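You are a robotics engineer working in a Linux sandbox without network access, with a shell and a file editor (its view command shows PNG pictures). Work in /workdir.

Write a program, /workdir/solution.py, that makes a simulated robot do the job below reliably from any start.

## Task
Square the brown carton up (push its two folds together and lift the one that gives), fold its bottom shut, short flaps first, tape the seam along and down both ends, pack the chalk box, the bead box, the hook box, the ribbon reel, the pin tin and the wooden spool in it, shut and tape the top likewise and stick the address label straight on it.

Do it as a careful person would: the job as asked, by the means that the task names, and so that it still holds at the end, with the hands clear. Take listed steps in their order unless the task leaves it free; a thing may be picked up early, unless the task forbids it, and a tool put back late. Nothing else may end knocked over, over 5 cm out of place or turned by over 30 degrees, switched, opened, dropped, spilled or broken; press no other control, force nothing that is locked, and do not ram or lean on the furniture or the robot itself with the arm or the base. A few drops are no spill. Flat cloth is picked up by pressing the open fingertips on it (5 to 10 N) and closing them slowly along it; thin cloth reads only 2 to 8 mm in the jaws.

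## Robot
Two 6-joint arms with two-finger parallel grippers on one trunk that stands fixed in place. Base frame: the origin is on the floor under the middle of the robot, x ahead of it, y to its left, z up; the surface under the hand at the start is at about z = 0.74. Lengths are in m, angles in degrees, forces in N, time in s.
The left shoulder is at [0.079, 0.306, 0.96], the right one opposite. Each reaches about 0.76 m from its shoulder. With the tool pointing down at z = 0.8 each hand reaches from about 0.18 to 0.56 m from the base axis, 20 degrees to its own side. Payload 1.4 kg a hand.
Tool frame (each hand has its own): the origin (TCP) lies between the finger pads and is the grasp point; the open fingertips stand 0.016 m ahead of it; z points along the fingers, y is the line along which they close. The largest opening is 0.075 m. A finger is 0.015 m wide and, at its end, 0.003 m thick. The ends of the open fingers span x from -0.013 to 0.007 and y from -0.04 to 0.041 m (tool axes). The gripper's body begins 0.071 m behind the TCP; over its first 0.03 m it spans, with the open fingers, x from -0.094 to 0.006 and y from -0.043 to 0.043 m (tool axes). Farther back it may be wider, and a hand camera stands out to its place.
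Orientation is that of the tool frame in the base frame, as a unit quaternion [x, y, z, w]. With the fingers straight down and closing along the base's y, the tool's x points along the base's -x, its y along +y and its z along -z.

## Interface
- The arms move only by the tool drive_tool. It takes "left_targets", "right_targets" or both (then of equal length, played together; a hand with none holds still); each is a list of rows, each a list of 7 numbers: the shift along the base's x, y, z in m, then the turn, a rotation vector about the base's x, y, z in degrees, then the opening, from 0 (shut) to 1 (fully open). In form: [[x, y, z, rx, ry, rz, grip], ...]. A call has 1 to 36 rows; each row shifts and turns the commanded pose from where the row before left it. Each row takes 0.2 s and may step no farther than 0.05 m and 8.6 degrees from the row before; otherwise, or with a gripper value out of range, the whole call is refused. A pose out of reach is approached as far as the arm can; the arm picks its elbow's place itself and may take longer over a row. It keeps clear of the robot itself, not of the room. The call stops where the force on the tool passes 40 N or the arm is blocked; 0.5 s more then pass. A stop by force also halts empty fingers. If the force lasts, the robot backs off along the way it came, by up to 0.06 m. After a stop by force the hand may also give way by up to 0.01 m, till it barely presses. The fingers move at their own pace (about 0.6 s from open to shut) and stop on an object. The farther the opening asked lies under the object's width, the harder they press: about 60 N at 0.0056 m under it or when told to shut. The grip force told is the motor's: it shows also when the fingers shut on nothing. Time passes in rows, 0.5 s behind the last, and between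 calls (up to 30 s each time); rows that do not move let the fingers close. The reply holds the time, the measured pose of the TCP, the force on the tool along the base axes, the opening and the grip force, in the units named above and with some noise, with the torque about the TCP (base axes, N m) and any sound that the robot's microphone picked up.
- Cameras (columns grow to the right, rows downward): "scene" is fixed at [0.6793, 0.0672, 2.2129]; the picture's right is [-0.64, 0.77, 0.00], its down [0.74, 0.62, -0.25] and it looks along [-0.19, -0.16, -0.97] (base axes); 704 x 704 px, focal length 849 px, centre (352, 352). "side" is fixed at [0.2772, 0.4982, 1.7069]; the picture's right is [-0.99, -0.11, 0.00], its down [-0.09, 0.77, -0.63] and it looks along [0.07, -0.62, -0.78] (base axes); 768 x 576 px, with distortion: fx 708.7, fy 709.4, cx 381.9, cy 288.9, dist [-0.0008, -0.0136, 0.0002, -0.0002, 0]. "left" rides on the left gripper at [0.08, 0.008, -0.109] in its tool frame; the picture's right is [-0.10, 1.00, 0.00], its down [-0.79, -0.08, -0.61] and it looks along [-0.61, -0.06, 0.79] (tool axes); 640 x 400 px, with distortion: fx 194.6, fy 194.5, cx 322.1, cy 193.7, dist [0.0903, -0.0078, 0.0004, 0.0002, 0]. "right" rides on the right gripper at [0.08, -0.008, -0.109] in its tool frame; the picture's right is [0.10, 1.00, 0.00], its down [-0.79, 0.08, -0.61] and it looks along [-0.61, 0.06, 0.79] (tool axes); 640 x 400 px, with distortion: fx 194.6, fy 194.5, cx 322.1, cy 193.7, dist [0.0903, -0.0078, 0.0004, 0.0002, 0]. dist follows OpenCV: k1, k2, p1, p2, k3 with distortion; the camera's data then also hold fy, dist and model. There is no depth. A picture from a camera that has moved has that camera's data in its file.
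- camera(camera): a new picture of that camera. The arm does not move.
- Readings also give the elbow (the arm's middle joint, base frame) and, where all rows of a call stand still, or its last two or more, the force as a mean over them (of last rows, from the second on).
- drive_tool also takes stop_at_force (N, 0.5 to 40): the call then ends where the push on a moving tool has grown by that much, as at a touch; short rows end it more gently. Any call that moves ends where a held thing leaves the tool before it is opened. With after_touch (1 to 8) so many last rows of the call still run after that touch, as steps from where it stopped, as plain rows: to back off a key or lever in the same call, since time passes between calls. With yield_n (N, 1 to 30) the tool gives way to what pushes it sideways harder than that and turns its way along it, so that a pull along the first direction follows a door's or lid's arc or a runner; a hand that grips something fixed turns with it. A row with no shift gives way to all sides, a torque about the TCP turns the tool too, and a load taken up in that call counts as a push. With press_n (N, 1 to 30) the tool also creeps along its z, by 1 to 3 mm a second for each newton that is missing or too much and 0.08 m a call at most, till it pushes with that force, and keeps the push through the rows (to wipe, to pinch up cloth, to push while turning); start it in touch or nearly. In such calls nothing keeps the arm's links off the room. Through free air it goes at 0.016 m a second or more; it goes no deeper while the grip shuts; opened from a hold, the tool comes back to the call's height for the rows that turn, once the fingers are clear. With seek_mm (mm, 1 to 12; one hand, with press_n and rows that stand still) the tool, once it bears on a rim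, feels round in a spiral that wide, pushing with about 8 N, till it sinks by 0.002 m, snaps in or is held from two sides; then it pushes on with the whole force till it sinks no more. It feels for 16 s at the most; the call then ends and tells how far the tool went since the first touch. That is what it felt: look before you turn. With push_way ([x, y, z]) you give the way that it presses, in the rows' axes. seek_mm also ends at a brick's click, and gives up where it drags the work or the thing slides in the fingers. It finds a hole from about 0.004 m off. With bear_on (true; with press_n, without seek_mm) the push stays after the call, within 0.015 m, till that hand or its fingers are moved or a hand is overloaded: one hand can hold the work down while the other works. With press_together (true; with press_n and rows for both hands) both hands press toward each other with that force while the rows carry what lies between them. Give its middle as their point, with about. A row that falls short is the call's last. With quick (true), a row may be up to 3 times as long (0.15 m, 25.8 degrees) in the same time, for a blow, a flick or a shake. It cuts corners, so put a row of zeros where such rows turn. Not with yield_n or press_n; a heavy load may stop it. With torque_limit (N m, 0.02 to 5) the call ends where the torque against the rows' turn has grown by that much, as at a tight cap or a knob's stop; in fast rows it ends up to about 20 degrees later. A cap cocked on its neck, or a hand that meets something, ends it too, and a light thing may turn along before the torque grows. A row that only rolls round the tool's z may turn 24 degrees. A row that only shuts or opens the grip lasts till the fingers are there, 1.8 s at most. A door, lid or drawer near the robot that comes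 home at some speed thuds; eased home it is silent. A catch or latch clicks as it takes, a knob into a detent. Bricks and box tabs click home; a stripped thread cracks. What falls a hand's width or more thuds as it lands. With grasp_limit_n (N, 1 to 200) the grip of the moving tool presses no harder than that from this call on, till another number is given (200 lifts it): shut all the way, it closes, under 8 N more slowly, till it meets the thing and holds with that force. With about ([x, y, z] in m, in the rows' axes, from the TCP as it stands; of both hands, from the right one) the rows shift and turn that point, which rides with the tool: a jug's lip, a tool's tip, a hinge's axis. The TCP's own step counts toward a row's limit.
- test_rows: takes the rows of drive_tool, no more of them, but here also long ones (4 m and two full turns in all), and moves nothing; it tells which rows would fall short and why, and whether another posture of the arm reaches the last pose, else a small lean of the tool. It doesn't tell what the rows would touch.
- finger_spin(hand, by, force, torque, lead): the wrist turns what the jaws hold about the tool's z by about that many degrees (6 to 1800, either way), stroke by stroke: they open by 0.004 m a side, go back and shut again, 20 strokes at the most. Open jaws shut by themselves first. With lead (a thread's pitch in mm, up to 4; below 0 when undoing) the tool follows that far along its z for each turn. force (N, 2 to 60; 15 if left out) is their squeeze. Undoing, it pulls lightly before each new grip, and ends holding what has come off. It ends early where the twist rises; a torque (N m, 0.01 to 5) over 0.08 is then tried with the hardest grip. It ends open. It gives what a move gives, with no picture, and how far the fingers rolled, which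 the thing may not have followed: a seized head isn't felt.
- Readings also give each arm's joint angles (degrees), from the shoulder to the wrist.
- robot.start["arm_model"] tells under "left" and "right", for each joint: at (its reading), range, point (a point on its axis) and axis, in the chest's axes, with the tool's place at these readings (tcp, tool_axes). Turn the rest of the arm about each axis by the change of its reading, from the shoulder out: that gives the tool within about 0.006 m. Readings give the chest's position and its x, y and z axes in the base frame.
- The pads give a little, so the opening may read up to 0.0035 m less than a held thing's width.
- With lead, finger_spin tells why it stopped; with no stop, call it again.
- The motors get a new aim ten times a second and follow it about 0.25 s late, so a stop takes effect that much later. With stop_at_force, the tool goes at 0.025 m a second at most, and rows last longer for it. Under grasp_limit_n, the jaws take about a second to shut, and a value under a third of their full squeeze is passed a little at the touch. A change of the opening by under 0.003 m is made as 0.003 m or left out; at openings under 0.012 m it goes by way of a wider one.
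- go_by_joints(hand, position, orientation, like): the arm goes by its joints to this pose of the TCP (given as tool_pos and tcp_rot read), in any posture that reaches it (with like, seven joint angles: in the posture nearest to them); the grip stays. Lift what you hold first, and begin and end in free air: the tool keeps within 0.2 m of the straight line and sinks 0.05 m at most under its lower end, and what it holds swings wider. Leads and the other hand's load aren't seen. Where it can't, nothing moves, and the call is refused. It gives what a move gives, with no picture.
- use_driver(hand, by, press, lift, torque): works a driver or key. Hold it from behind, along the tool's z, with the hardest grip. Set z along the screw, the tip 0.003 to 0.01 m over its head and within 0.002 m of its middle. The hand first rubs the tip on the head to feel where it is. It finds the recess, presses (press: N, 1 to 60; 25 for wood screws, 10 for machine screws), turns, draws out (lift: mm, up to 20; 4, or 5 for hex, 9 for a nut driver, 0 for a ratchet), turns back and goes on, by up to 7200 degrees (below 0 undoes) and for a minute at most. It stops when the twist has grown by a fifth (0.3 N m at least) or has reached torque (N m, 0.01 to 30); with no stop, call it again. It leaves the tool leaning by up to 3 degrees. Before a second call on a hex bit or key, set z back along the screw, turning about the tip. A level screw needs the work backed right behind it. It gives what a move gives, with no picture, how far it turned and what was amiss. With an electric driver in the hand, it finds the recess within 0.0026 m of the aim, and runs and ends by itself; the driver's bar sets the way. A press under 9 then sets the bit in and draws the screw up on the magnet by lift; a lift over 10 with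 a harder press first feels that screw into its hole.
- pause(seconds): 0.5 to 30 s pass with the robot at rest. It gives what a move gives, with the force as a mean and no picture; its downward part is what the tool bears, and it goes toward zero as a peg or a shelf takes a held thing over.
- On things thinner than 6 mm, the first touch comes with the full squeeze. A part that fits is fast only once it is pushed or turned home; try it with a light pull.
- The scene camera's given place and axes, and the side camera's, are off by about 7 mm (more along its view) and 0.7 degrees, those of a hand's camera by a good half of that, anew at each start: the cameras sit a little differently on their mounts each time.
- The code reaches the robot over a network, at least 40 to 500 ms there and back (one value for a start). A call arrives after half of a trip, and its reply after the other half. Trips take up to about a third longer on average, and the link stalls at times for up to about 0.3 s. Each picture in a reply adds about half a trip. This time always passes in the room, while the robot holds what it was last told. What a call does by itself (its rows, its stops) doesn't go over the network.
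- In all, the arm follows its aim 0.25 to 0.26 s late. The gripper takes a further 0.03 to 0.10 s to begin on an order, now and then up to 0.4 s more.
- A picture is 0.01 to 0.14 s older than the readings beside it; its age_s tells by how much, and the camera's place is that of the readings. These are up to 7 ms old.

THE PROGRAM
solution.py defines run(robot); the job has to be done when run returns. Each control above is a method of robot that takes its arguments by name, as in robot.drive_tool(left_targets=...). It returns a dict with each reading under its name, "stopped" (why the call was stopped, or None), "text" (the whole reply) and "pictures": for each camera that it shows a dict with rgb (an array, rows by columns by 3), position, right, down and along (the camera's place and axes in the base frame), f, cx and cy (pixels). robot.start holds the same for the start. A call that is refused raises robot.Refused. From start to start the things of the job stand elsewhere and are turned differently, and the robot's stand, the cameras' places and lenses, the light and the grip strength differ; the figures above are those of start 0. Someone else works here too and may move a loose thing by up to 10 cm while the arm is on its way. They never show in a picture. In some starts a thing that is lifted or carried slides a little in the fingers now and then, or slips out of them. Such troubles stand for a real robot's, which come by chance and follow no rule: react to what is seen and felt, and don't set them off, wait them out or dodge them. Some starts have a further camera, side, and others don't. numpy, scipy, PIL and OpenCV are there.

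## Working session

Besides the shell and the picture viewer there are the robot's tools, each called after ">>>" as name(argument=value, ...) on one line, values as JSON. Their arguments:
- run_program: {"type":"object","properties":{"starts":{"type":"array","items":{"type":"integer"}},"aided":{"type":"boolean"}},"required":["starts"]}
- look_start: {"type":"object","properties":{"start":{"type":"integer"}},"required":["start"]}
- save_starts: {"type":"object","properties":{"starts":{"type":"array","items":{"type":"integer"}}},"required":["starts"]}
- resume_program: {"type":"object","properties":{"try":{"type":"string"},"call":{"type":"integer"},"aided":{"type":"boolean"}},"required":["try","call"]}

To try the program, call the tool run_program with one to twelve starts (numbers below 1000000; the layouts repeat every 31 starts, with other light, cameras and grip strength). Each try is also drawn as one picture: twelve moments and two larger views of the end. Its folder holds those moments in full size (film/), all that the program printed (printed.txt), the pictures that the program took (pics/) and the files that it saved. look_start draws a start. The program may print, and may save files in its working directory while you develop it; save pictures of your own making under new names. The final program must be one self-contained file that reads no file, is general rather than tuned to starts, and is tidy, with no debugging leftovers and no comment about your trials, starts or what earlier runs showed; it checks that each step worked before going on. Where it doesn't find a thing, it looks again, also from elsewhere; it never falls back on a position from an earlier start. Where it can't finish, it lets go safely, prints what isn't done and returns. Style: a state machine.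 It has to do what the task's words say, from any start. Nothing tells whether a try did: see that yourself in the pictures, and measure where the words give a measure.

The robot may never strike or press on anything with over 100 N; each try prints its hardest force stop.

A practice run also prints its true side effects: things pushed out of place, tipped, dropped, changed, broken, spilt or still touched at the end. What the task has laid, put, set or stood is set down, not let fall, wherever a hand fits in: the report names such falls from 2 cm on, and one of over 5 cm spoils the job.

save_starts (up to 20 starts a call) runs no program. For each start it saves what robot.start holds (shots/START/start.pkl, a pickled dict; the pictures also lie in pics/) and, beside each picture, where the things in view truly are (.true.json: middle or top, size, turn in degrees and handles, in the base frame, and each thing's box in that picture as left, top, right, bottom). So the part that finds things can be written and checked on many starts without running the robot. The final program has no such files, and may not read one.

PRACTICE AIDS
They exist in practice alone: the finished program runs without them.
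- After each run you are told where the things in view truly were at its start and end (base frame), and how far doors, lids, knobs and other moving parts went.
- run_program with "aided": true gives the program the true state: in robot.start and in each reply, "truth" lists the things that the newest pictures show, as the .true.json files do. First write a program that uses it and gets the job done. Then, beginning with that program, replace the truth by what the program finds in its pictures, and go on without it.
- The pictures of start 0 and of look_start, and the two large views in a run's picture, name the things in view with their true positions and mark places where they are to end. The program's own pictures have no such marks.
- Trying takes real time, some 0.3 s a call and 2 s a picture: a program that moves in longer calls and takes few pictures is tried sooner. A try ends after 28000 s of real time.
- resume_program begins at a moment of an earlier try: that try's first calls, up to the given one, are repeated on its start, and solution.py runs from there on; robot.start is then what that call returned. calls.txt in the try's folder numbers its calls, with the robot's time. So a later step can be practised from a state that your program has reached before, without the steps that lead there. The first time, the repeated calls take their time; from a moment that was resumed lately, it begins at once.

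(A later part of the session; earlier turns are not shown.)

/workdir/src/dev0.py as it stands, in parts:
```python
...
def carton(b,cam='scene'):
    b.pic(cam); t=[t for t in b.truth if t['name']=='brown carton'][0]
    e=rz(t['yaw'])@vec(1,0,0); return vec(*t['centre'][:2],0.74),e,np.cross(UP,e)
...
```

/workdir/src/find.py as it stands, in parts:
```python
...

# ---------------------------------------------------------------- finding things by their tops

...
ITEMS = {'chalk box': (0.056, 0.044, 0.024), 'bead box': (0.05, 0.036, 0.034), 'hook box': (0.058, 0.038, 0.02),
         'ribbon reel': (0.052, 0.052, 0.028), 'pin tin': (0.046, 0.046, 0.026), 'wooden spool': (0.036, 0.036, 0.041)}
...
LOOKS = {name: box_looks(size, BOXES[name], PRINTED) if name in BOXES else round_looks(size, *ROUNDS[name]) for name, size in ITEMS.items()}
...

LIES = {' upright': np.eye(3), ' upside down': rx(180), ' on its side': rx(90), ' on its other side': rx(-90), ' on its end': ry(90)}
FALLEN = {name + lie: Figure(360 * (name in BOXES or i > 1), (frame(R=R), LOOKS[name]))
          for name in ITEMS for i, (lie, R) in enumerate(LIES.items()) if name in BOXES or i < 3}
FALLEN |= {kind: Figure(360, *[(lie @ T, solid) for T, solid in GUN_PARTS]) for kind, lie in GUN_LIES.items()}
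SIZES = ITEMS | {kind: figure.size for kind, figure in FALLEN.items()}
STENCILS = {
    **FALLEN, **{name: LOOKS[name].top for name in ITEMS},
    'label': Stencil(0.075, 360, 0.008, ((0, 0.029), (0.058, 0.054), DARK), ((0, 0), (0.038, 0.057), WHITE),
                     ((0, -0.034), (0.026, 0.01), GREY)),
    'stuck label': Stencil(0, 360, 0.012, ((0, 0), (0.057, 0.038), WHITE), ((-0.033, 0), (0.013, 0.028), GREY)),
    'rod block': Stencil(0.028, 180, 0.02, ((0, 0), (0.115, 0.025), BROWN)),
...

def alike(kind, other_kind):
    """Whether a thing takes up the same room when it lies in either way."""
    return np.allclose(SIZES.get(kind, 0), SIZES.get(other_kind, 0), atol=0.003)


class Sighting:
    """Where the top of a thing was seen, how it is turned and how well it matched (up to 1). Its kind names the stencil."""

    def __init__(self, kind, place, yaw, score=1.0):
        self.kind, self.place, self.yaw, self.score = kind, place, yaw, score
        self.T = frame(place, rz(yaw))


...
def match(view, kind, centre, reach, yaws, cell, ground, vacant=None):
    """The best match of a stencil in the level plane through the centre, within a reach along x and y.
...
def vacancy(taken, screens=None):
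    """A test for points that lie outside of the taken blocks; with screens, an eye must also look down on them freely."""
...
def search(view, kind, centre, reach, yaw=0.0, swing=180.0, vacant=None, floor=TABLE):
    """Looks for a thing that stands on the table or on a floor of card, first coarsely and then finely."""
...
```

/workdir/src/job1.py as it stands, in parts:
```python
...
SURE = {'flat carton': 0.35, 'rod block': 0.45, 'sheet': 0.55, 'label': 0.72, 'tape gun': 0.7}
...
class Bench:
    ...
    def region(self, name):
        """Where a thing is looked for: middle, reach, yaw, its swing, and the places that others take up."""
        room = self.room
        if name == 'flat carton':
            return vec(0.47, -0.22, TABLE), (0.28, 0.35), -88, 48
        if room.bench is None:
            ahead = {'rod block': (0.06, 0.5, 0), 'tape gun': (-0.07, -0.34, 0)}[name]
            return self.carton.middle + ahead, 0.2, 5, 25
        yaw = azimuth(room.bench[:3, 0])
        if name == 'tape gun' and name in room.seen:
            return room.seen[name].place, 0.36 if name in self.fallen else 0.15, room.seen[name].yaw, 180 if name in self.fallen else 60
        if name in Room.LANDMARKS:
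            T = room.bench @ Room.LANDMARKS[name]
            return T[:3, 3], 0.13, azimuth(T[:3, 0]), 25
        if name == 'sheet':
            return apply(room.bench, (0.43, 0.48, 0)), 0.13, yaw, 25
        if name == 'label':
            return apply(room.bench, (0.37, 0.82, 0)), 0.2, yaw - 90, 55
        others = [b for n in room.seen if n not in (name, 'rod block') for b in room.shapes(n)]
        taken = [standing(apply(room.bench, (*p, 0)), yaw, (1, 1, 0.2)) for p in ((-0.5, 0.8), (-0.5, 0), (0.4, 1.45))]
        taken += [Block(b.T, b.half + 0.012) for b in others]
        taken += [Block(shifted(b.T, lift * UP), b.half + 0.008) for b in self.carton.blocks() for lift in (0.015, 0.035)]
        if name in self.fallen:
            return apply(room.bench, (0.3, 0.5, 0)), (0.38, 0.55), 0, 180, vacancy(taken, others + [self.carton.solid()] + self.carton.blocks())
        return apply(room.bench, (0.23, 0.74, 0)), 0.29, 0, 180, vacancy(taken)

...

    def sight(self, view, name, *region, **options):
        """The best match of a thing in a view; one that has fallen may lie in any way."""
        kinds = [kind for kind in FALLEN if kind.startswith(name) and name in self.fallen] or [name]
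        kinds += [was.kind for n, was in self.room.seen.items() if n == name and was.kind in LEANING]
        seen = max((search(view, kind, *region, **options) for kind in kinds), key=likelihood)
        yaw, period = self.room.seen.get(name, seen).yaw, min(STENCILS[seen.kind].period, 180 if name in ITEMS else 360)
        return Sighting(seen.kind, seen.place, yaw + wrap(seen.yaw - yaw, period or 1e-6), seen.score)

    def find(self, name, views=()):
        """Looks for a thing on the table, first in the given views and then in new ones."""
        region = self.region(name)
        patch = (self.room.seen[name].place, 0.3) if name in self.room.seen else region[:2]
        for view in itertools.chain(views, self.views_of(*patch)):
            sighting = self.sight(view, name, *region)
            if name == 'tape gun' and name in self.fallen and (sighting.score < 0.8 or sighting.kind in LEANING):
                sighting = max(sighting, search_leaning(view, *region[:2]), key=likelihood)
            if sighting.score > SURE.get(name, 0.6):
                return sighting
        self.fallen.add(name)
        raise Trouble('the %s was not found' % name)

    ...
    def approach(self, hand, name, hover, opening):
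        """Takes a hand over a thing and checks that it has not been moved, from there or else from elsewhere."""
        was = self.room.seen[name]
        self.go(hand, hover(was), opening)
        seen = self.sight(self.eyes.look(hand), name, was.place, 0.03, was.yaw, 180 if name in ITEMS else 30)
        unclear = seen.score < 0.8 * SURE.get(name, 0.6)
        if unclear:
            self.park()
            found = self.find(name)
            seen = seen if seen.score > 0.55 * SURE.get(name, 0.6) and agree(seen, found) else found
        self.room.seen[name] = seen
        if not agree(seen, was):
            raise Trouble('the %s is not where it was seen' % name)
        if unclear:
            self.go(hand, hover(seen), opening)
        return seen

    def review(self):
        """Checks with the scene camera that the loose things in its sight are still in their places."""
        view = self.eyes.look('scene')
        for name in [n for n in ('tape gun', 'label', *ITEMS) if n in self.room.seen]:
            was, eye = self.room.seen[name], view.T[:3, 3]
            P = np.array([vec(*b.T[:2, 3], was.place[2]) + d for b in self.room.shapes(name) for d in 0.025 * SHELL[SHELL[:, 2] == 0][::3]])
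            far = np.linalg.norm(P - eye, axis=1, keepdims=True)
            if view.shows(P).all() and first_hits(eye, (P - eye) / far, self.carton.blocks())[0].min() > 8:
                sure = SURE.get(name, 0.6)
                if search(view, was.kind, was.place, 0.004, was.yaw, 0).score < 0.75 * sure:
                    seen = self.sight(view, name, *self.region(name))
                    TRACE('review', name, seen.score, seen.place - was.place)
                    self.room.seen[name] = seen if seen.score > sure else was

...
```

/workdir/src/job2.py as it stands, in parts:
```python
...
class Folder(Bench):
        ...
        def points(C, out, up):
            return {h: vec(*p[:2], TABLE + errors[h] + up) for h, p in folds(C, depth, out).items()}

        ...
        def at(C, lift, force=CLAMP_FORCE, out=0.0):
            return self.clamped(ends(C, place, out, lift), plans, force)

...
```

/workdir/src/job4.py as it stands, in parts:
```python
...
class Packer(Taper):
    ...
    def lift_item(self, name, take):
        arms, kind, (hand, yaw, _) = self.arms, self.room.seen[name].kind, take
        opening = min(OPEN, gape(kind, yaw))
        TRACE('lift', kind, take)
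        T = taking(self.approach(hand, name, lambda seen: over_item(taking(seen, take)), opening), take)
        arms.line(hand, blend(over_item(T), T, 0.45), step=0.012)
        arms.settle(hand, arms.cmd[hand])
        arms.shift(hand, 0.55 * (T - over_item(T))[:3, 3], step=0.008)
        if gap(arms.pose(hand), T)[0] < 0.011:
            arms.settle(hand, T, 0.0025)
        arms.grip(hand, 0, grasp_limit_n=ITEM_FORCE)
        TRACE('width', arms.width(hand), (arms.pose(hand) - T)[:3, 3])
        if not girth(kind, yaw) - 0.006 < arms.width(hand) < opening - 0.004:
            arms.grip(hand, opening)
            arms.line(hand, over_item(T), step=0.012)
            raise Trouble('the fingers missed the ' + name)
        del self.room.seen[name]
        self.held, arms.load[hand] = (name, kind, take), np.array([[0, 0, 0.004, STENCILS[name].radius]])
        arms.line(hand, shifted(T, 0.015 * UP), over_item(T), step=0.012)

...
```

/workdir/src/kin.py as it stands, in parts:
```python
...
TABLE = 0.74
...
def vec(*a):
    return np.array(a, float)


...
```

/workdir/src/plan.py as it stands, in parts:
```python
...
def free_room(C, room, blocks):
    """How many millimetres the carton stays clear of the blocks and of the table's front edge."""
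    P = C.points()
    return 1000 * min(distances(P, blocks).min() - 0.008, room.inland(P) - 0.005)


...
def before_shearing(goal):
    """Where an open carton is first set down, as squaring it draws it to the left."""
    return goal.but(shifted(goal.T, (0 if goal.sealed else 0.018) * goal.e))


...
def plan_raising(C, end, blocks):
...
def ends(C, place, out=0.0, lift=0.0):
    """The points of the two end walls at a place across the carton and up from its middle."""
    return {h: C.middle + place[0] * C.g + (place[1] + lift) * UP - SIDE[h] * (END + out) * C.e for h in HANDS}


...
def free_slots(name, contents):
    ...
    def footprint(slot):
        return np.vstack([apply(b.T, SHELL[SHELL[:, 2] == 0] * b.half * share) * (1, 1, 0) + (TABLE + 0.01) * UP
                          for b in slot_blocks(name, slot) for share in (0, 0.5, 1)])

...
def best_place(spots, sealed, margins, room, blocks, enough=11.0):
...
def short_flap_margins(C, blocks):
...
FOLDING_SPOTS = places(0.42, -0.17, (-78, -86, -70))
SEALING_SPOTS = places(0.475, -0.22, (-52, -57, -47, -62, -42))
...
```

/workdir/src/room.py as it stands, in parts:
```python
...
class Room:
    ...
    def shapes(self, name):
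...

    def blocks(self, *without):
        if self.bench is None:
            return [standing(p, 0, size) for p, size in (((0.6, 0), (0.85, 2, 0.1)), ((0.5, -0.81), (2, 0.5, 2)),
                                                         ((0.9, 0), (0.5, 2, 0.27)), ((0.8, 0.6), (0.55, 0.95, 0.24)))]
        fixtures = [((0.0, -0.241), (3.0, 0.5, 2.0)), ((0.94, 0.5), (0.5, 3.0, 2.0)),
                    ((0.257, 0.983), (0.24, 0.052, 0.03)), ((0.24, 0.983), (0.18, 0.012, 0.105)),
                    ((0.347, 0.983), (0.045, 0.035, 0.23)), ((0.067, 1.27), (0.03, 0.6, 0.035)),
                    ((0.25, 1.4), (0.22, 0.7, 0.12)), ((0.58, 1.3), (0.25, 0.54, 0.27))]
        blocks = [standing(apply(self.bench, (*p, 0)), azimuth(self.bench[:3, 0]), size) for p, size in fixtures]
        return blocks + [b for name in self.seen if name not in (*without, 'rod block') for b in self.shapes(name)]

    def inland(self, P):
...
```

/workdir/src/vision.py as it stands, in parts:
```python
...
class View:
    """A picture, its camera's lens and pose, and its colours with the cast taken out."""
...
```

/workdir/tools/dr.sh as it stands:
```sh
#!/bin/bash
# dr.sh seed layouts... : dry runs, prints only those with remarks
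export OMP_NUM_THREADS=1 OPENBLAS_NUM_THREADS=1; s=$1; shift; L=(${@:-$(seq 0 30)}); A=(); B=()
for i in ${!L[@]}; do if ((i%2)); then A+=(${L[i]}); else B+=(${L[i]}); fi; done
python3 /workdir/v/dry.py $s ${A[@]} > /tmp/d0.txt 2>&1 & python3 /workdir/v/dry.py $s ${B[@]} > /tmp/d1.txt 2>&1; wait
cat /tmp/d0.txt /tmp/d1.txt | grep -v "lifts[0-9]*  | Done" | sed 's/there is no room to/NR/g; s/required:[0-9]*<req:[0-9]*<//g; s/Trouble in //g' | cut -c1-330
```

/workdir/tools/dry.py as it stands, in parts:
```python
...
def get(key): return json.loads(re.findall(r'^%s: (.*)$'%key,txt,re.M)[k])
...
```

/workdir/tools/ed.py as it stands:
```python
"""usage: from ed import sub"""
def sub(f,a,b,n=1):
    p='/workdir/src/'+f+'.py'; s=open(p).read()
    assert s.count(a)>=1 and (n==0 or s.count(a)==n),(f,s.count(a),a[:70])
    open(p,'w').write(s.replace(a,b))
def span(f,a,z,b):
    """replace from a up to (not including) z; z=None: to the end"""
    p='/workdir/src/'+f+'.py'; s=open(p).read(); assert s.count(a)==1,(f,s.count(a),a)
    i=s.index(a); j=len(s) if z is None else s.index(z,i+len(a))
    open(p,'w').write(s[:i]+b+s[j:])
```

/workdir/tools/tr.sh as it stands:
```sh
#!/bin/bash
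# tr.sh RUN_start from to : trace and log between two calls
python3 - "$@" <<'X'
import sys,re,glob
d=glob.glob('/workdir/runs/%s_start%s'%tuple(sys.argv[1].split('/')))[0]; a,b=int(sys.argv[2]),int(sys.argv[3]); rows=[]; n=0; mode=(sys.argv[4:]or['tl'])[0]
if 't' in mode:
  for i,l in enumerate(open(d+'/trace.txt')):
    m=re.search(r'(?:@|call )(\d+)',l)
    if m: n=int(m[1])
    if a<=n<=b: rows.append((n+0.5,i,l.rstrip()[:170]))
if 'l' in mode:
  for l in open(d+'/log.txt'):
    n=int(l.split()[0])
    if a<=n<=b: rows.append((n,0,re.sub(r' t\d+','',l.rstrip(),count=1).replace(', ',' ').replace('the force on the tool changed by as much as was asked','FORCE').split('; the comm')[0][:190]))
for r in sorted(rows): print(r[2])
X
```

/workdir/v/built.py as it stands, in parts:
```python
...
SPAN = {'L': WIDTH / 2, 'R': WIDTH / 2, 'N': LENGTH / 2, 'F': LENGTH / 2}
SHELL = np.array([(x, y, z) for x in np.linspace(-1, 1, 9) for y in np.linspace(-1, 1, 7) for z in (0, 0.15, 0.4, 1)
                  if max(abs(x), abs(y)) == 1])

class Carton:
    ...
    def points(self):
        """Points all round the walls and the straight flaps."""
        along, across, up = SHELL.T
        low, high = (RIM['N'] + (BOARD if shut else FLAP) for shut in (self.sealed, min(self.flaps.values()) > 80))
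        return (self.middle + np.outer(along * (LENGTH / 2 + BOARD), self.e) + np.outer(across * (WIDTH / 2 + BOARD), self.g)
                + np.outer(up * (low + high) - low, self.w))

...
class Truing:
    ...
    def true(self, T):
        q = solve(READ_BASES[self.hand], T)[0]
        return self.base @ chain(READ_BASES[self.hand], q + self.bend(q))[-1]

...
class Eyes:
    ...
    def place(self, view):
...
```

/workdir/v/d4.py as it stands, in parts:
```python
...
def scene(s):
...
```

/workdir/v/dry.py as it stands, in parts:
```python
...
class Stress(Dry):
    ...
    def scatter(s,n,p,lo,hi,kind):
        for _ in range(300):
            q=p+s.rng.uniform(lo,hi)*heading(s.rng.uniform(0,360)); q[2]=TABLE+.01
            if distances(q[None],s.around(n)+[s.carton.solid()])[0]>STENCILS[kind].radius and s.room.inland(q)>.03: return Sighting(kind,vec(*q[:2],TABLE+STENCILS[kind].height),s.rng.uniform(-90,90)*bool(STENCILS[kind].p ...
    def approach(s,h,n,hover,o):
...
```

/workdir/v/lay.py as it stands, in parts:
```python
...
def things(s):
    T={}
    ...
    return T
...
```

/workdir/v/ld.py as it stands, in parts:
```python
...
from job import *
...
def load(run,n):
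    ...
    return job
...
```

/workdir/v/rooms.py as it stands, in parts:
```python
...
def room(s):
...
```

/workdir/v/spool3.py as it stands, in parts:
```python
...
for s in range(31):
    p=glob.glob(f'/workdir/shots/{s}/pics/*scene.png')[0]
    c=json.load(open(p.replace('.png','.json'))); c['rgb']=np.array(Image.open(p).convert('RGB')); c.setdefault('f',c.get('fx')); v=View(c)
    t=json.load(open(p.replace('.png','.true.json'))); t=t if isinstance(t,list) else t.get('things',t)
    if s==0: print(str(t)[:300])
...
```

```bash
cd /workdir; cp -r src bak/src122; python3 - <<'E'
import sys; sys.path.insert(0,'tools')
from ed import *
sub('find',"LIES = {' upright': np.eye(3),","LIES = {'': np.eye(3),",1)
sub('find',"SIZES = ITEMS | {kind","SIZES = {kind",1)
sub('find',"    **FALLEN, **{name: LOOKS[name].top for name in ITEMS},\n","    **FALLEN,\n",1)
sub('find','''def alike(kind, other_kind):''','''def item_radius(kind):
    return math.hypot(SIZES[kind][0], SIZES[kind][1] if STENCILS[kind].period else 0) / 2


def alike(kind, other_kind):''',1)
sub('find',"finding things by their tops","finding things by their looks",1)
sub('find','"""Where the top of a thing was seen,','"""Where a thing was seen,',1)
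sub('job4',"STENCILS[name].radius","item_radius(name)",2)
sub('plan',"STENCILS[kind].radius","item_radius(kind)",1)
sub('carton','''SHELL = np.array([(x, y, z) for x in np.linspace(-1, 1, 9) for y in np.linspace(-1, 1, 7) for z in (0, 0.15, 0.4, 1)
                  if max(abs(x), abs(y)) == 1])''','''RING = np.array([(x, y, 0) for x in np.linspace(-1, 1, 9) for y in np.linspace(-1, 1, 7) if max(abs(x), abs(y)) == 1])
SHELL = np.array([p for p in itertools.product(*(np.linspace(-1, 1, n) for n in (9, 7, 9))) if np.abs(p).max() == 1])''',1)
sub('carton','''"""Points all round the walls and the straight flaps."""''','''"""Points all over the walls, the straight flaps and both ends."""''',1)
sub('carton',"np.outer(up * (low + high) - low, self.w)","np.outer((up + 1) / 2 * (low + high) - low, self.w)",1)
sub('job1',"SHELL[SHELL[:, 2] == 0][::3]","RING[::3]",1)
sub('plan',"SHELL[SHELL[:, 2] == 0]","RING",1)
sub('plan',"    P = C.points()\n","    P = np.maximum(C.points(), (-math.inf, -math.inf, TABLE + 0.012))\n",1)
E
sed -i 's/\bFALLEN\b/FIGURES/g' src/*.py v/dry.py v/gdrop.py
sed -i 's/wrap(S.yaw-t\[.yaw.\],STENCILS\[name\].period)/wrap(S.yaw-t["yaw"],min(180,STENCILS[name].period))/' src/harness.py; sed -n 83p src/harness.py | cut -c150-400; grep -n "def distances" -A12 src/body.py; grep -n "def standing" -A5 src/body.py; sed -n 80,110p v/dry.py | cut -c1-220
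```

```text
e,view.camera,'%.2f'%S.score,e,t and STENCILS[name].period and round(wrap(S.yaw-t["yaw"],min(180,STENCILS[name].period))))
14:def distances(P, blocks):
15-    """How far each point is from the nearest block; negative inside of one."""
16-    if not blocks:
17-        return np.ones(len(P))
18-    rows = np.array([b.rows for b in blocks])
19-    d = np.abs(rows[:, :, :3] @ P.T + rows[:, :, 3:4]) - rows[:, :, 4:]
20-    return (np.sqrt((np.maximum(d, 0) ** 2).sum(axis=1)) + np.minimum(d.max(axis=1), 0)).min(axis=0)
21-
22-
23-def standing(p, yaw, size):
24-    """A box of the given size that stands on the table at p."""
25-    return Block(frame((p[0], p[1], TABLE + size[2] / 2), rz(yaw)), np.asarray(size) / 2)
26-
23:def standing(p, yaw, size):
24-    """A box of the given size that stands on the table at p."""
25-    return Block(frame((p[0], p[1], TABLE + size[2] / 2), rz(yaw)), np.asarray(size) / 2)
26-
27-
28-TRUNK = [Block(frame((-0.1, 0, 0.8)), (0.255, 0.47, 0.115)), Block(frame((-0.08, 0, 1.5)), (0.05, 0.04, 0.7))]
            kind=list(GUN_RESTS)[s.rng.choice(4,p=(.42,.08,.15,.35))]; yaw=s.rng.uniform(-180,180); p=apply(G,GUN_MIDDLE)+s.rng.normal(size=3)*.07-.11*heading(yaw); g=gun_at(p,yaw,kind)
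            if gun_gap(g,s.around())>0 and s.room.inland(apply(lying_gun(g),GUN_MIDDLE[None]))>.03: break
        NOTES.append('DROP%s(%.2f %.2f %.0f)'%(kind[8:],*p[:2],yaw)); s.fell=g; s.arms.robot.obj['right']=0; s.arms.robot.w['right']=0
        raise Trouble('')
    def lose(s,n,h): Job.lose(s,n,h); s.room.seen[n]=s.fell
    def scatter(s,n,p,lo,hi,kind):
        for _ in range(300):
            q=p+s.rng.uniform(lo,hi)*heading(s.rng.uniform(0,360)); q[2]=TABLE+.01
            if distances(q[None],s.around(n)+[s.carton.solid()])[0]>STENCILS[kind].radius and s.room.inland(q)>.03: return Sighting(kind,vec(*q[:2],TABLE+STENCILS[kind].height),s.rng.uniform(-90,90)*bool(STENCILS[kind].p
    def approach(s,h,n,hover,o):
        was=Dry.approach(s,h,n,hover,o)
        if 'i' in STRESS and n in ITEMS and s.rng.random()<.1 and (q:=s.scatter(n,was.place,.03,.1,was.kind)): s.room.seen[n]=q; NOTES.append('MOVE'); raise Trouble('')
        return was
    def lift_gun(s,hold):
        g=s.arms.grip; w=np.abs(hold[:3,1])@GUN_PARTS[0][1].half*2
        s.arms.grip=lambda *a,**k:(setattr(s,'wide',w),g(*a,**k))
        try: Job.lift_gun(s,hold)
        finally: s.arms.grip=g
    def lift_item(s,n,take):
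        p=s.room.seen[n].place; Dry.lift_item(s,n,take)
        if 'i' in STRESS and s.rng.random()<.1:
            kinds=[k for k in FIGURES if k.startswith(n)]
            if (q:=s.scatter(n,p,0,.13,kinds[s.rng.integers(len(kinds))])): s.fell=q; s.arms.robot.obj[take[0]]=s.arms.robot.w[take[0]]=0; NOTES.append('FALL'); raise Trouble('')
    def drag(s,h,T,way,f):
        Job.drag(s,h,T,way,f); NOTES.append('drag'); p=apply(T,TIP)[None]
        n=min([n for n in s.room.seen if n in ITEMS or n=='tape gun']+['C'],key=lambda n:abs(distances(p,[s.carton.solid()] if n=='C' else s.room.shapes(n))[0]))
        for share in (.85,.6,.4,.2,0):
            if n=='C': s.carton=s.carton.but(shifted(s.carton.T,share*way)); break
            w=s.room.seen[n]; g=Sighting(w.kind,w.place+share*way,w.yaw+s.rng.normal()*8*share)
            if n=='tape gun' and abs(sw:=way@lying_gun(w)[:3,2])>.045: g=gun_at(g.place-.3*way,g.yaw,'tape gun upside down' if sw>0 else 'tape gun')
            if n!='tape gun' or gun_gap(g,s.around(n))>min(-3,gun_gap(w,s.around(n))-1): s.room.seen[n]=g; break
```

```bash
cd /workdir; cat > v/spool4.py <<'E'
from ld import *
import json,re; from PIL import Image
R=collections.defaultdict(list)
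for s in range(int(sys.argv[1]),31,2):
    p=glob.glob(f'/workdir/shots/{s}/pics/*scene.png')[0]
    c=json.load(open(p.replace('.png','.json'))); c['rgb']=np.array(Image.open(p).convert('RGB')); c.setdefault('f',c.get('fx')); v=View(c)
    for t in json.load(open(p.replace('.png','.true.json'))):
        n=t['name']
        if n in ITEMS:
            t0=time.process_time(); a=search(v,n,vec(0.35,0.1,0),0.29); dt=time.process_time()-t0
            b=search(v,n,vec(*t['centre']),0.04)
            far=lambda P,eye: np.linalg.norm(P[:,:2]-b.place[:2],axis=1)>0.04
            ph=search(v,n,vec(0.35,0.1,0),0.29,vacant=far)
            R[n].append((b.score,ph.score,math.dist(a.place[:2],b.place[:2])>0.01,dt,s))
for k,x in R.items(): x=np.array(x); print(k,len(x),'true',np.sort(x[:,0])[:5].round(2),'phantom',np.sort(x[:,1])[-4:].round(2),'wrong',x[x[:,2]>0][:,[4,0,1]].round(2).tolist(),x[:,3].mean().round(1))
E
cd v; export OMP_NUM_THREADS=1; (timeout 560 python3 spool4.py 0 > /tmp/a0.txt 2>&1 &  timeout 560 python3 spool4.py 1 > /tmp/a1.txt 2>&1; wait); cat /tmp/a0.txt /tmp/a1.txt
```

```text
Traceback (most recent call last):
  File "/workdir/v/spool4.py", line 8, in <module>
    n=t['name']
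      ~^^^^^^^^
TypeError: string indices must be integers, not 'str'
Traceback (most recent call last):
  File "/workdir/v/spool4.py", line 8, in <module>
    n=t['name']
      ~^^^^^^^^
TypeError: string indices must be integers, not 'str'
```

```bash
cd /workdir/v; sed -i "s/true.json'))):/true.json')))['things']:/" spool4.py; export OMP_NUM_THREADS=1; (timeout 560 python3 spool4.py 0 > /tmp/a0.txt 2>&1 &  timeout 560 python3 spool4.py 1 > /tmp/a1.txt 2>&1; wait); cat /tmp/a0.txt /tmp/a1.txt
```

```text
chalk box 16 true [0.17 0.24 0.72 0.98 0.98] phantom [0.62 0.62 0.63 0.64] wrong [[2.0, 0.24, 0.4], [30.0, 0.17, 0.4]] 0.3
bead box 16 true [0.28 0.51 0.69 0.94 0.98] phantom [0.68 0.68 0.68 0.69] wrong [[2.0, 0.51, 0.54], [16.0, 0.28, 0.62], [26.0, 1.01, 0.57]] 0.3
hook box 16 true [0.15 0.71 0.96 0.98 0.98] phantom [0.52 0.54 0.54 0.55] wrong [[30.0, 0.15, 0.41]] 0.3
ribbon reel 16 true [0.15 0.18 0.61 0.84 0.86] phantom [0.36 0.42 0.42 0.43] wrong [[20.0, 0.18, 0.27], [30.0, 0.15, 0.42]] 0.0
pin tin 16 true [0.26 0.84 0.87 0.9  0.96] phantom [0.62 0.63 0.63 0.68] wrong [[2.0, 0.26, 0.41]] 0.0
wooden spool 16 true [0.43 0.43 0.92 0.93 0.93] phantom [0.59 0.61 0.61 0.67] wrong [[2.0, 0.43, 0.4], [14.0, 1.03, 0.58], [18.0, 0.43, 0.39], [28.0, 1.01, 0.59]] 0.0
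chalk box 15 true [0.19 0.84 0.92 0.97 0.98] phantom [0.64 0.65 0.65 0.67] wrong [[13.0, 0.19, 0.62]] 0.3
bead box 15 true [0.23 0.93 0.93 0.95 0.98] phantom [0.65 0.66 0.67 0.69] wrong [[7.0, 0.23, 0.58]] 0.3
hook box 15 true [0.98 0.99 0.99 1.   1.  ] phantom [0.51 0.51 0.54 0.55] wrong [[1.0, 1.02, 0.47], [17.0, 1.04, 0.48]] 0.3
ribbon reel 15 true [0.17 0.27 0.83 0.86 0.87] phantom [0.38 0.4  0.42 0.45] wrong [[7.0, 0.17, 0.37], [25.0, 0.27, 0.37]] 0.0
pin tin 15 true [0.18 0.32 0.6  0.88 0.92] phantom [0.58 0.59 0.6  0.65] wrong [[3.0, 0.32, 0.57], [13.0, 0.18, 0.45], [25.0, 1.01, 0.65]] 0.0
wooden spool 15 true [0.3  0.86 0.92 0.93 0.94] phantom [0.63 0.63 0.64 0.64] wrong [[1.0, 0.86, 0.47], [19.0, 0.3, 0.63]] 0.0
```

```bash
cd /workdir; python3 - <<'E'
import sys; sys.path.insert(0,'tools')
from ed import *
sub('job1',"SURE.get(name, 0.6)","self.sure(name)",4)
sub('job1','''    def sight(self, view, name''','''    def sure(self, name):
        """How well a thing has to match."""
        return SURE.get(name, 0.6 if name in self.fallen else 0.74)

    def sight(self, view, name''',1)
sub('job1',"        others = [b for n in room.seen if n not in (name, 'rod block') for b in room.shapes(n)]\n","        others = room.things(name)\n",1)
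sub('room',"        return blocks + [b for name in self.seen if name not in (*without, 'rod block') for b in self.shapes(name)]\n","        return blocks + self.things(*without)\n",1)
sub('room','''    def blocks(self, *without):''','''    def things(self, *without):
        return [b for name in self.seen if name not in (*without, 'rod block') for b in self.shapes(name)]

    def blocks(self, *without):''',1)
sub('job1',"was.place, 0.03, was.yaw, 180 if name in ITEMS else 30)","was.place, 0.03, was.yaw, 180 if name in ITEMS else 30, vacancy(self.room.things(name)))",1)
E
grep -n "SURE" src/*.py; grep -n "\.approach(" src/*.py | cut -c1-200; tools/dr.sh 1 2 2 2 2; for s in 2 3 4; do tools/dr.sh $s 2 2; done; cat /tmp/d0.txt | cut -c1-300
```

```text
src/job1.py:6:SURE = {'flat carton': 0.35, 'rod block': 0.45, 'sheet': 0.55, 'label': 0.72, 'tape gun': 0.7}
src/job1.py:101:        return SURE.get(name, 0.6 if name in self.fallen else 0.74)
src/job3.py:18:        T = lying_gun(self.approach('right', 'tape gun', lambda seen: over_gun(seen, hold, self.around('tape gun'))[1], opening)) @ hold
src/job4.py:16:        T = taking(self.approach(hand, name, lambda seen: over_item(taking(seen, take)), opening), take)
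src/job5.py:13:        T = on_feeder(self.approach('left', 'label', lambda seen: over_label(on_feeder(seen) @ hold), 0.035)) @ hold
2 t1351 cpu17 lifts11  | Done.
```

```bash
cd /workdir; time tools/dr.sh 5
```

```text
3 t1428 cpu21 lifts11 nowatch*2 | Done.
11 t1416 cpu28 lifts12 nowatch | Done.
13 t1395 cpu22 lifts12 hold the carton 4 | Done.
15 t1324 cpu45 lifts9 stand the carton up 4; stand the carton up -1*2; stand the carton up 2; stand the carton up -3 | stand: NR stand the carton up at raise_up:113 Done.
25 t1430 cpu19 lifts12 nowatch; turn the carton over 1 | Done.
4 t1297 cpu15 lifts10 turn the carton over 1 | Done.
6 t1449 cpu27 lifts12 nowatch | Done.
8 t1358 cpu17 lifts12 hold the carton 3 | Done.
22 t1352 cpu20 lifts11 turn the carton over 3 | Done.
30 t1442 cpu39 lifts11 cpu stand 16 | Done.
real	6m10.890s
user	11m25.136s
sys	0m0.234s
```

```bash
cd /workdir; cat > v/c157.py <<'E'
from ld import *
for n in sorted(int(f.split('_')[-1][:-4]) for f in glob.glob('/workdir/runs/122_start157/state_*.pkl'))[:12]:
    j=load('122/157',n); 
    if j.carton is None: continue
    print(j.at, j.carton.middle, round(j.carton.yaw), j.room.seen['wooden spool'].place, round(free_room(j.carton,j.room,j.room.blocks()),1))
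    if j.at[1]=='stand':
        C=j.carton
        def all_margins(goal, blocks):
            yield plan_raising(C, before_shearing(goal), blocks)[0] + 5
            yield from short_flap_margins(goal, blocks)
        m,g=best_place(FOLDING_SPOTS,False,all_margins,j.room,j.room.blocks()); print('   ->',m,g.middle,g.yaw)
        m,g=best_place(SEALING_SPOTS,False,sealing_margins,j.room,j.room.blocks()); print('   ->',m,g.middle,g.yaw)
E
cd v; python3 c157.py
```

```text
(27, 'make_room') [ 0.513 -0.156  0.746] -93 [ 0.334 -0.085  0.781] 13.3
(60, 'square') [ 0.533 -0.174  0.746] -94 [ 0.334 -0.085  0.781] 37.9
(106, 'stand') [ 0.544 -0.118  0.815] -93 [ 0.334 -0.085  0.781] 31.5
   -> 11.020006126089882 [ 0.46  -0.21   0.866] -78.0
   -> 16.290104841493303 [ 0.475 -0.22   0.866] -52.0
(132, 'stand') [ 0.46  -0.232  0.866] -75 [ 0.334 -0.085  0.781] 29.8
   -> 11.020006126089882 [ 0.46  -0.21   0.866] -78.0
   -> 16.290104841493303 [ 0.475 -0.22   0.866] -52.0
(168, 'stand') [ 0.381 -0.117  0.866] -85 [ 0.334 -0.085  0.781] -12.9
   -> 0.6125094708195995 [ 0.44  -0.21   0.866] -78.0
   -> 16.290104841493303 [ 0.475 -0.22   0.866] -52.0
(169, 'fold_short') [ 0.381 -0.117  0.866] -85 [ 0.334 -0.085  0.781] -12.9
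(217, 'crease_short') [ 0.387 -0.117  0.866] -79 [ 0.334 -0.085  0.781] -11.1
(251, 'fold_long') [ 0.384 -0.122  0.866] -80 [ 0.334 -0.085  0.781] -9.1
(287, 'take_gun') [ 0.484 -0.224  0.866] -51 [ 0.334 -0.085  0.781] 62.1
(300, 'take_gun') [ 0.484 -0.224  0.866] -51 [ 0.334 -0.085  0.781] 18.6
(307, 'tape') [ 0.484 -0.224  0.866] -51 [ 0.334 -0.085  0.781] 62.1
```

```bash
cd /workdir; tools/tr.sh 122/157 106 170 t | cut -c1-200 | head -30; sed -n 95,135p src/job2.py
```

```text
  fit@106 slr (0.544 -0.118 -93) sk72 F1 sup0.75 n591 | [0 2 0] y-93.0 t0 sk72
== stand call 106 t158 cpu14
  see@107 chalk box scene 0.60 [-2 -3] -4
    raise (30, -90, 0.02)
  fit@112 slr (0.543 -0.118 -93) sk72  sup0.77 n460 | [-1  3  0] y-93.0 t0 sk72
  fit@120 slr (0.456 -0.258 -78) sk72 F3 sup0.55 n455 | [ 2  0 -2] y-78.0 t83 sk72 bB3
  fit@120 slr (0.304 -0.243 -78) sk72  sup0.10 n172 | [-150   15  -13] y-78.0 t83 sk72 bB3
  fit@124 slr (0.451 -0.235 -78) sk90 F4 sup0.56 n444 | [ 1  0 -1] y-77.0 t83 sk89 bB4
  fit@124 slr (0.302 -0.260 -78) sk88  sup0.12 n191 | [-149  -23  -20] y-77.0 t83 sk89 bB4
  fit@132 slr (0.460 -0.232 -75) sk87 L1 F1 sup0.76 n507 | [1 0 0] y-75.0 t90 sk87
== stand call 132 t198 cpu19
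    raise (30, -90, 0.06)
  fit@138 slr (0.458 -0.232 -75) sk87 L1 sup0.53 n326 | [0 0 0] y-75.0 t90 sk87
  fit@138 slr (0.458 -0.231 -75) sk88 L1 sup0.53 n327 | [-1  0  0] y-75.0 t90 sk87
  fit@146 slr (0.367 -0.162 -85) sk81 F1 sup0.44 n469 | [-1  1  1] y-85.0 t81 sk81
  fit@146 slr (0.367 -0.162 -85) sk81 F1 sup0.45 n468 | [-1  0  0] y-85.0 t81 sk81
  fit@150 slr (0.367 -0.148 -85) sk88 F2 sup0.47 n491 | [-2 -2 -1] y-85.0 t81 sk87 bB1
  fit@150 slr (0.367 -0.148 -85) sk88 F2 sup0.47 n493 | [-2 -1 -1] y-85.0 t81 sk87 bB1
  fit@154 slr (0.367 -0.140 -85) sk87  sup0.45 n499 | [-1 -1 -1] y-85.0 t81 sk86
  fit@154 slr (0.367 -0.139 -85) sk87 F1 sup0.45 n500 | [-1 -1 -1] y-85.0 t81 sk86
  fit@159 slr (0.366 -0.128 -85) sk87  sup0.55 n494 | [-1 -1 -1] y-85.0 t81 sk86
  fit@159 slr (0.366 -0.128 -85) sk87  sup0.54 n484 | [-1  0 -1] y-85.0 t81 sk86
  fit@168 slr (0.381 -0.117 -85) sk86 L2 R1 N-1 F2 sup0.61 n567 | [-2 -1  4] y-84.0 t88 sk85 bB1
== stand call 168 t248 cpu27
  see@169 wooden spool scene 0.67 [ 0 -1] 0
== fold_short call 169 t248 cpu28
    bend R ('right', -30, 0, 1)
        swing([*range(48, 135, 8), 134, *range(126, 69, -8)], 0.012)
        self.carton = C.but(skew=84)
        arms.shift('right', 0.03 * C.e + 0.03 * UP)
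        arms.line('left', T, shifted(T, 0.025 * C.w + 0.012 * UP), step=0.008)

    def pinch(self, hand, force):
        self.arms.grip(hand, 0, grasp_limit_n=force)
        if not 0.0008 < self.arms.width(hand) < 0.008:
            raise Trouble('the fingers missed the flap')

    def let_go(self, hand, opening=0.03, back=0.045):
        self.arms.grip(hand, opening)
        self.arms.line(hand, backed(self.arms.cmd[hand], back))

    def raise_up(self, goal):
        """Takes the carton by its far flap and stands it at the goal, squared."""
        arms, C = self.arms, self.carton
        goal = before_shearing(goal)
        option = self.required(plan_raising(C, goal, self.room.blocks()), 'stand the carton up')
        TRACE('raise', option)
        self.go('right', backed(raising(C, goal, *option)[0][1], 0.04), 0.036)
        steps = raising(self.unmoved(loose(0.004, 1.5, 2, 1, 2)), goal, *option)
        path = [T for _, T in steps]
        arms.line('right', *path[:2], step=0.01)
        arms.line('right', path[2], step=0.01, opening=0.022)
        self.pinch('right', 30)
        arms.line('right', *path[3:], step=0.012)
        leaning = steps[-1][0]
        self.carton = leaning.but(skew=90 if C.sealed else 78)
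        self.carton = self.carton.but(shifted(leaning.T, leaning.hinge('F')[0] - self.carton.hinge('F')[0]))
        for _ in range(0 if C.sealed else 4):
            C = self.locate(loose(0.008, 3, 8, 1, 3, 2), ['left'], ['right'])
            if abs(C.skew - 90) < 2:
                break
            shear = -(WIDTH * C.g @ C.e + math.copysign(0.002, C.g @ C.e)) * heading(C.yaw)
            T = on_far_flap(leaning, 74, option[1])
            leaning = leaning.but(shifted(leaning.T, shear))
            arms.line('right', shifted(T, -0.008 * C.f), shifted(T, shear - 0.008 * C.f), on_far_flap(leaning, 79, option[1]), step=0.008)
            self.carton = C.but(skew=90)
        arms.line('right', set_down(leaning, option[1]), step=0.005, opening=0.0125 * C.sealed)
        self.carton = upright(self.carton.middle + 0.015 * leaning.f, self.carton.yaw, C.sealed, **C.flaps)
```

```bash
cd /workdir; python3 tools/build.py /workdir/solution.py; cp solution.py bak/solution123.py; python3 -m pyflakes solution.py 2>&1 | head; wc -l solution.py; grep -n "TRACE\|PEEK\|# dev\|open(" solution.py | head
```

```text
/workdir/solution.py 3406 lines; longest 161
python3.13: No module named pyflakes
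3406 solution.py
```

>>> run_program(starts=[163,164,165,166,167,168,169,170,171,172,173])

```text
start 163: the program ran to its end; ended at 1791 s after 930 calls; force stops 0; side effects: none; picture: runs/123_start163/film.png
truly, at the start (base frame, m): brown carton middle [0.489, -0.214, 0.742], turned -65.0 degrees; chalk box middle [0.483, 0.019, 0.752], turned -70.0 degrees; brown carton inside top [0.449, -0.233, 0.818], turned -65.0 degrees; bead box middle [0.556, -0.01, 0.757], turned 76.0 degrees; hook box middle [0.615, 0.156, 0.75], turned 3.0 degrees; ribbon reel middle [0.399, 0.126, 0.754], turned -63.0 degrees; pin tin middle [0.61, 0.073, 0.753], turned 172.0 degrees; wooden spool middle [0.625, -0.013, 0.76], turned 92.0 degrees; address label middle [0.72, 0.041, 0.815], turned -102.0 degrees; cone holder middle [0.424, 0.433, 0.757], turned -91.0 degrees; cone holder middle [0.423, 0.373, 0.757], turned -91.0 degrees; brown carton left bottom flap middle [0.398, -0.219, 0.748], turned to 0.0 degrees (shut 90.0, open 0.0); cone holder middle [0.421, 0.313, 0.757], turned -91.0 degrees; felt pad middle [0.425, 0.509, 0.744], turned -91.0 degrees; brown carton front bottom flap middle [0.409, -0.252, 0.742], turned to 0.0 degrees (shut 90.0, open 0.0); cone holder middle [0.42, 0.253, 0.757], turned -91.0 degrees
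truly, at the end (base frame, m): brown carton middle [0.567, -0.172, 0.792], turned -53.0 degrees; chalk box middle [0.574, -0.243, 0.759], turned -61.0 degrees; brown carton inside top [0.506, -0.219, 0.748], turned -53.0 degrees; bead box middle [0.537, -0.189, 0.76], turned -56.0 degrees; hook box middle [0.494, -0.142, 0.757], turned 136.0 degrees; ribbon reel middle [0.461, -0.191, 0.761], turned -65.0 degrees; pin tin middle [0.52, -0.275, 0.76], turned -136.0 degrees; wooden spool middle [0.49, -0.235, 0.764], turned -147.0 degrees; address label middle [0.484, -0.241, 0.845], turned -143.0 degrees; cone holder middle [0.421, 0.313, 0.757], turned -91.0 degrees; cone holder middle [0.42, 0.253, 0.757], turned -91.0 degrees; spool rod middle [0.513, 0.256, 0.794], turned -91.0 degrees; brown carton back top flap middle [0.478, -0.247, 0.843], turned to 90.2 degrees (shut 90.0, open 0.0); thread guide bar middle [0.512, 0.471, 0.746], turned -91.0 degrees; brown carton left top flap middle [0.464, -0.162, 0.839], turned to 89.9 degrees (shut 90.0, open 0.0); spool rod middle [0.555, 0.255, 0.794], turned -91.0 degrees
truly, parts that move: brown carton left bottom flap turns from 90 (shut) to 0 (open) degrees: 0 at the start, -0.7 to 164.4 on the way, 89.7 at the end; brown carton front bottom flap turns from 90 (shut) to 0 (open) degrees: 0 at the start, -2.1 to 90.3 on the way, 90 at the end; brown carton left wall turns from 90 (shut) to 0 (open) degrees: 2 at the start, 2 to 92.4 on the way, 87.9 at the end; brown carton left top flap turns from 90 (shut) to 0 (open) degrees: 0 at the start, -1.5 to 146.6 on the way, 89.9 at the end; brown carton front top flap turns from 90 (shut) to 0 (open) degrees: 0 at the start, -0.4 to 90.3 on the way, 90.2 at the end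; brown carton back bottom flap turns from 90 (shut) to 0 (open) degrees: 0 at the start, -2.1 to 90.3 on the way, 90 at the end; brown carton back wall turns from 90 (shut) to 0 (open) degrees: 178 at the start, 87.6 to 178 on the way, 92.1 at the end; brown carton back top flap turns from 90 (shut) to 0 (open) degrees: 0 at the start, -1.8 to 90.3 on the way, 90.2 at the end
Trouble in take_gun: stopped in row 7 (right hand): the held thing left the tool; the commanded pose is now the measured one
Trouble in fetch: stopped in row 13 (left hand): the held thing left the tool; the commanded pose is now the measured one
Trouble in stow: stopped in row 5 (right hand): the held thing left the tool; the commanded pose is now the measured one
Done.

start 164: the program ran to its end; ended at 1417 s after 853 calls; force stops 0; side effects: none; picture: runs/123_start164/film.png
truly, at the start (base frame, m): brown carton middle [0.542, -0.178, 0.742], turned -88.0 degrees; chalk box middle [0.525, 0.144, 0.752], turned 166.0 degrees; brown carton inside top [0.498, -0.179, 0.818], turned -88.0 degrees; bead box middle [0.436, -0.03, 0.757], turned 11.0 degrees; hook box middle [0.582, 0.065, 0.75], turned -179.0 degrees; ribbon reel middle [0.422, 0.117, 0.754], turned -90.0 degrees; pin tin middle [0.508, 0.044, 0.753], turned 165.0 degrees; wooden spool middle [0.345, 0.12, 0.76], turned 12.0 degrees; address label middle [0.678, 0.103, 0.815], turned -85.0 degrees; cone holder middle [0.387, 0.247, 0.757], turned -88.0 degrees; spool rod middle [0.48, 0.256, 0.794], turned -88.0 degrees; brown carton front bottom flap middle [0.453, -0.18, 0.742], turned to 0.0 degrees (shut 90.0, open 0.0); brown carton left bottom flap middle [0.456, -0.145, 0.748], turned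 to 0.0 degrees (shut 90.0, open 0.0); cone holder middle [0.384, 0.307, 0.757], turned -88.0 degrees; brown carton back bottom flap middle [0.458, -0.33, 0.751], turned to 0.0 degrees (shut 90.0, open 0.0); spool rod middle [0.522, 0.257, 0.794], turned -88.0 degrees
truly, at the end (base frame, m): brown carton middle [0.554, -0.171, 0.792], turned -53.0 degrees; chalk box middle [0.563, -0.243, 0.759], turned 118.0 degrees; brown carton inside top [0.493, -0.218, 0.748], turned -53.0 degrees; bead box middle [0.527, -0.195, 0.76], turned 124.0 degrees; hook box middle [0.484, -0.143, 0.757], turned -40.0 degrees; ribbon reel middle [0.444, -0.188, 0.761], turned -88.0 degrees; wooden spool middle [0.479, -0.238, 0.764], turned 174.0 degrees; address label middle [0.47, -0.24, 0.845], turned -143.0 degrees; cone holder middle [0.384, 0.307, 0.757], turned -88.0 degrees; thread guide bar middle [0.466, 0.47, 0.746], turned -88.0 degrees; spool rod middle [0.48, 0.256, 0.794], turned -88.0 degrees; cone holder middle [0.387, 0.247, 0.757], turned -88.0 degrees; brown carton back top flap middle [0.465, -0.245, 0.843], turned to 90.3 degrees (shut 90.0, open 0.0); brown carton left top flap middle [0.45, -0.16, 0.839], turned to 90.0 degrees (shut 90.0, open 0.0); spool rod middle [0.522, 0.257, 0.794], turned -88.0 degrees; brown carton front top flap middle [0.524, -0.194, 0.843], turned to 90.2 degrees (shut 90.0, open 0.0)
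truly, parts that move: brown carton front bottom flap turns from 90 (shut) to 0 (open) degrees: 0 at the start, -2 to 90.3 on the way, 90 at the end; brown carton left bottom flap turns from 90 (shut) to 0 (open) degrees: 0 at the start, -1.5 to 163.7 on the way, 89.7 at the end; brown carton back bottom flap turns from 90 (shut) to 0 (open) degrees: 0 at the start, -2 to 90.3 on the way, 90 at the end; brown carton left wall turns from 90 (shut) to 0 (open) degrees: 2 at the start, 2 to 90.1 on the way, 88.2 at the end; brown carton left top flap turns from 90 (shut) to 0 (open) degrees: 0 at the start, 0 to 146.6 on the way, 90 at the end; brown carton front top flap turns from 90 (shut) to 0 (open) degrees: 0 at the start, -4.2 to 90.3 on the way, 90.2 at the end; brown carton back wall turns from 90 (shut) to 0 (open) degrees: 178 at the start, 89.9 to 178 on the way, 91.8 at the end; brown carton right bottom flap turns from 90 (shut) to 0 (open) degrees: -0 at the start, -0.8 to 163.4 on the way, 89.7 at the end
Done.

start 165: the program ran to its end; ended at 1707 s after 895 calls; force stops 0; side effects: none; picture: runs/123_start165/film.png
truly, at the start (base frame, m): brown carton middle [0.452, -0.231, 0.742], turned -116.0 degrees; chalk box middle [0.312, 0.013, 0.752], turned 26.0 degrees; brown carton inside top [0.412, -0.211, 0.818], turned -116.0 degrees; bead box middle [0.396, 0.029, 0.757], turned 12.0 degrees; hook box middle [0.505, -0.017, 0.75], turned -82.0 degrees; ribbon reel middle [0.349, 0.142, 0.754], turned -127.0 degrees; pin tin middle [0.541, 0.106, 0.753], turned -166.0 degrees; wooden spool middle [0.591, -0.072, 0.76], turned -36.0 degrees; address label middle [0.655, 0.078, 0.815], turned -94.0 degrees; cone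 holder middle [0.321, 0.407, 0.757], turned -89.0 degrees; cone holder middle [0.322, 0.347, 0.757], turned -89.0 degrees; brown carton front bottom flap middle [0.372, -0.192, 0.742], turned to 0.0 degrees (shut 90.0, open 0.0); brown carton left bottom flap middle [0.391, -0.162, 0.748], turned to 0.0 degrees (shut 90.0, open 0.0); felt pad middle [0.32, 0.483, 0.744], turned -89.0 degrees; brown carton back bottom flap middle [0.306, -0.326, 0.751], turned to 0.0 degrees (shut 90.0, open 0.0); cone holder middle [0.323, 0.287, 0.757], turned -89.0 degrees
truly, at the end (base frame, m): brown carton middle [0.56, -0.169, 0.792], turned -51.0 degrees; chalk box middle [0.571, -0.243, 0.759], turned -62.0 degrees; brown carton inside top [0.5, -0.217, 0.748], turned -51.0 degrees; bead box middle [0.535, -0.19, 0.76], turned 121.0 degrees; hook box middle [0.497, -0.144, 0.757], turned 135.0 degrees; ribbon reel middle [0.458, -0.19, 0.761], turned 15.0 degrees; pin tin middle [0.518, -0.27, 0.76], turned 131.0 degrees; wooden spool middle [0.484, -0.232, 0.764], turned 79.0 degrees; address label middle [0.479, -0.238, 0.847], turned -142.0 degrees; cone holder middle [0.322, 0.347, 0.757], turned -89.0 degrees; cone holder middle [0.323, 0.287, 0.757], turned -89.0 degrees; thread guide bar middle [0.409, 0.449, 0.746], turned -89.0 degrees; spool rod middle [0.417, 0.234, 0.794], turned -89.0 degrees; spool rod middle [0.459, 0.235, 0.794], turned -89.0 degrees; cone holder middle [0.324, 0.227, 0.757], turned -89.0 degrees; brown carton back top flap middle [0.471, -0.243, 0.843], turned to 90.2 degrees (shut 90.0, open 0.0)
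truly, parts that move: brown carton front bottom flap turns from 90 (shut) to 0 (open) degrees: 0 at the start, -4.6 to 90.3 on the way, 90 at the end; brown carton left bottom flap turns from 90 (shut) to 0 (open) degrees: 0 at the start, -2 to 162.5 on the way, 89.7 at the end; brown carton back bottom flap turns from 90 (shut) to 0 (open) degrees: 0 at the start, -1.9 to 90.3 on the way, 90 at the end; brown carton left wall turns from 90 (shut) to 0 (open) degrees: 2 at the start, 2 to 90.2 on the way, 89 at the end; brown carton back wall turns from 90 (shut) to 0 (open) degrees: 178 at the start, 89.8 to 178 on the way, 91 at the end; brown carton left top flap turns from 90 (shut) to 0 (open) degrees: 0 at the start, -0.3 to 146.6 on the way, 89.9 at the end; brown carton front top flap turns from 90 (shut) to 0 (open) degrees: 0 at the start, 0 to 88.2 on the way, 88.1 at the end; brown carton right bottom flap turns from 90 (shut) to 0 (open) degrees: -0 at the start, -0.6 to 161.8 on the way, 89.7 at the end
Trouble in stow: stopped in row 10 (right hand): the held thing left the tool; the commanded pose is now the measured one
Trouble in take_gun: stopped in row 7 (right hand): the held thing left the tool; the commanded pose is now the measured one
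Done.

start 166: the program ran to its end; ended at 1575 s after 910 calls; force stops 0; side effects: none; picture: runs/123_start166/film.png
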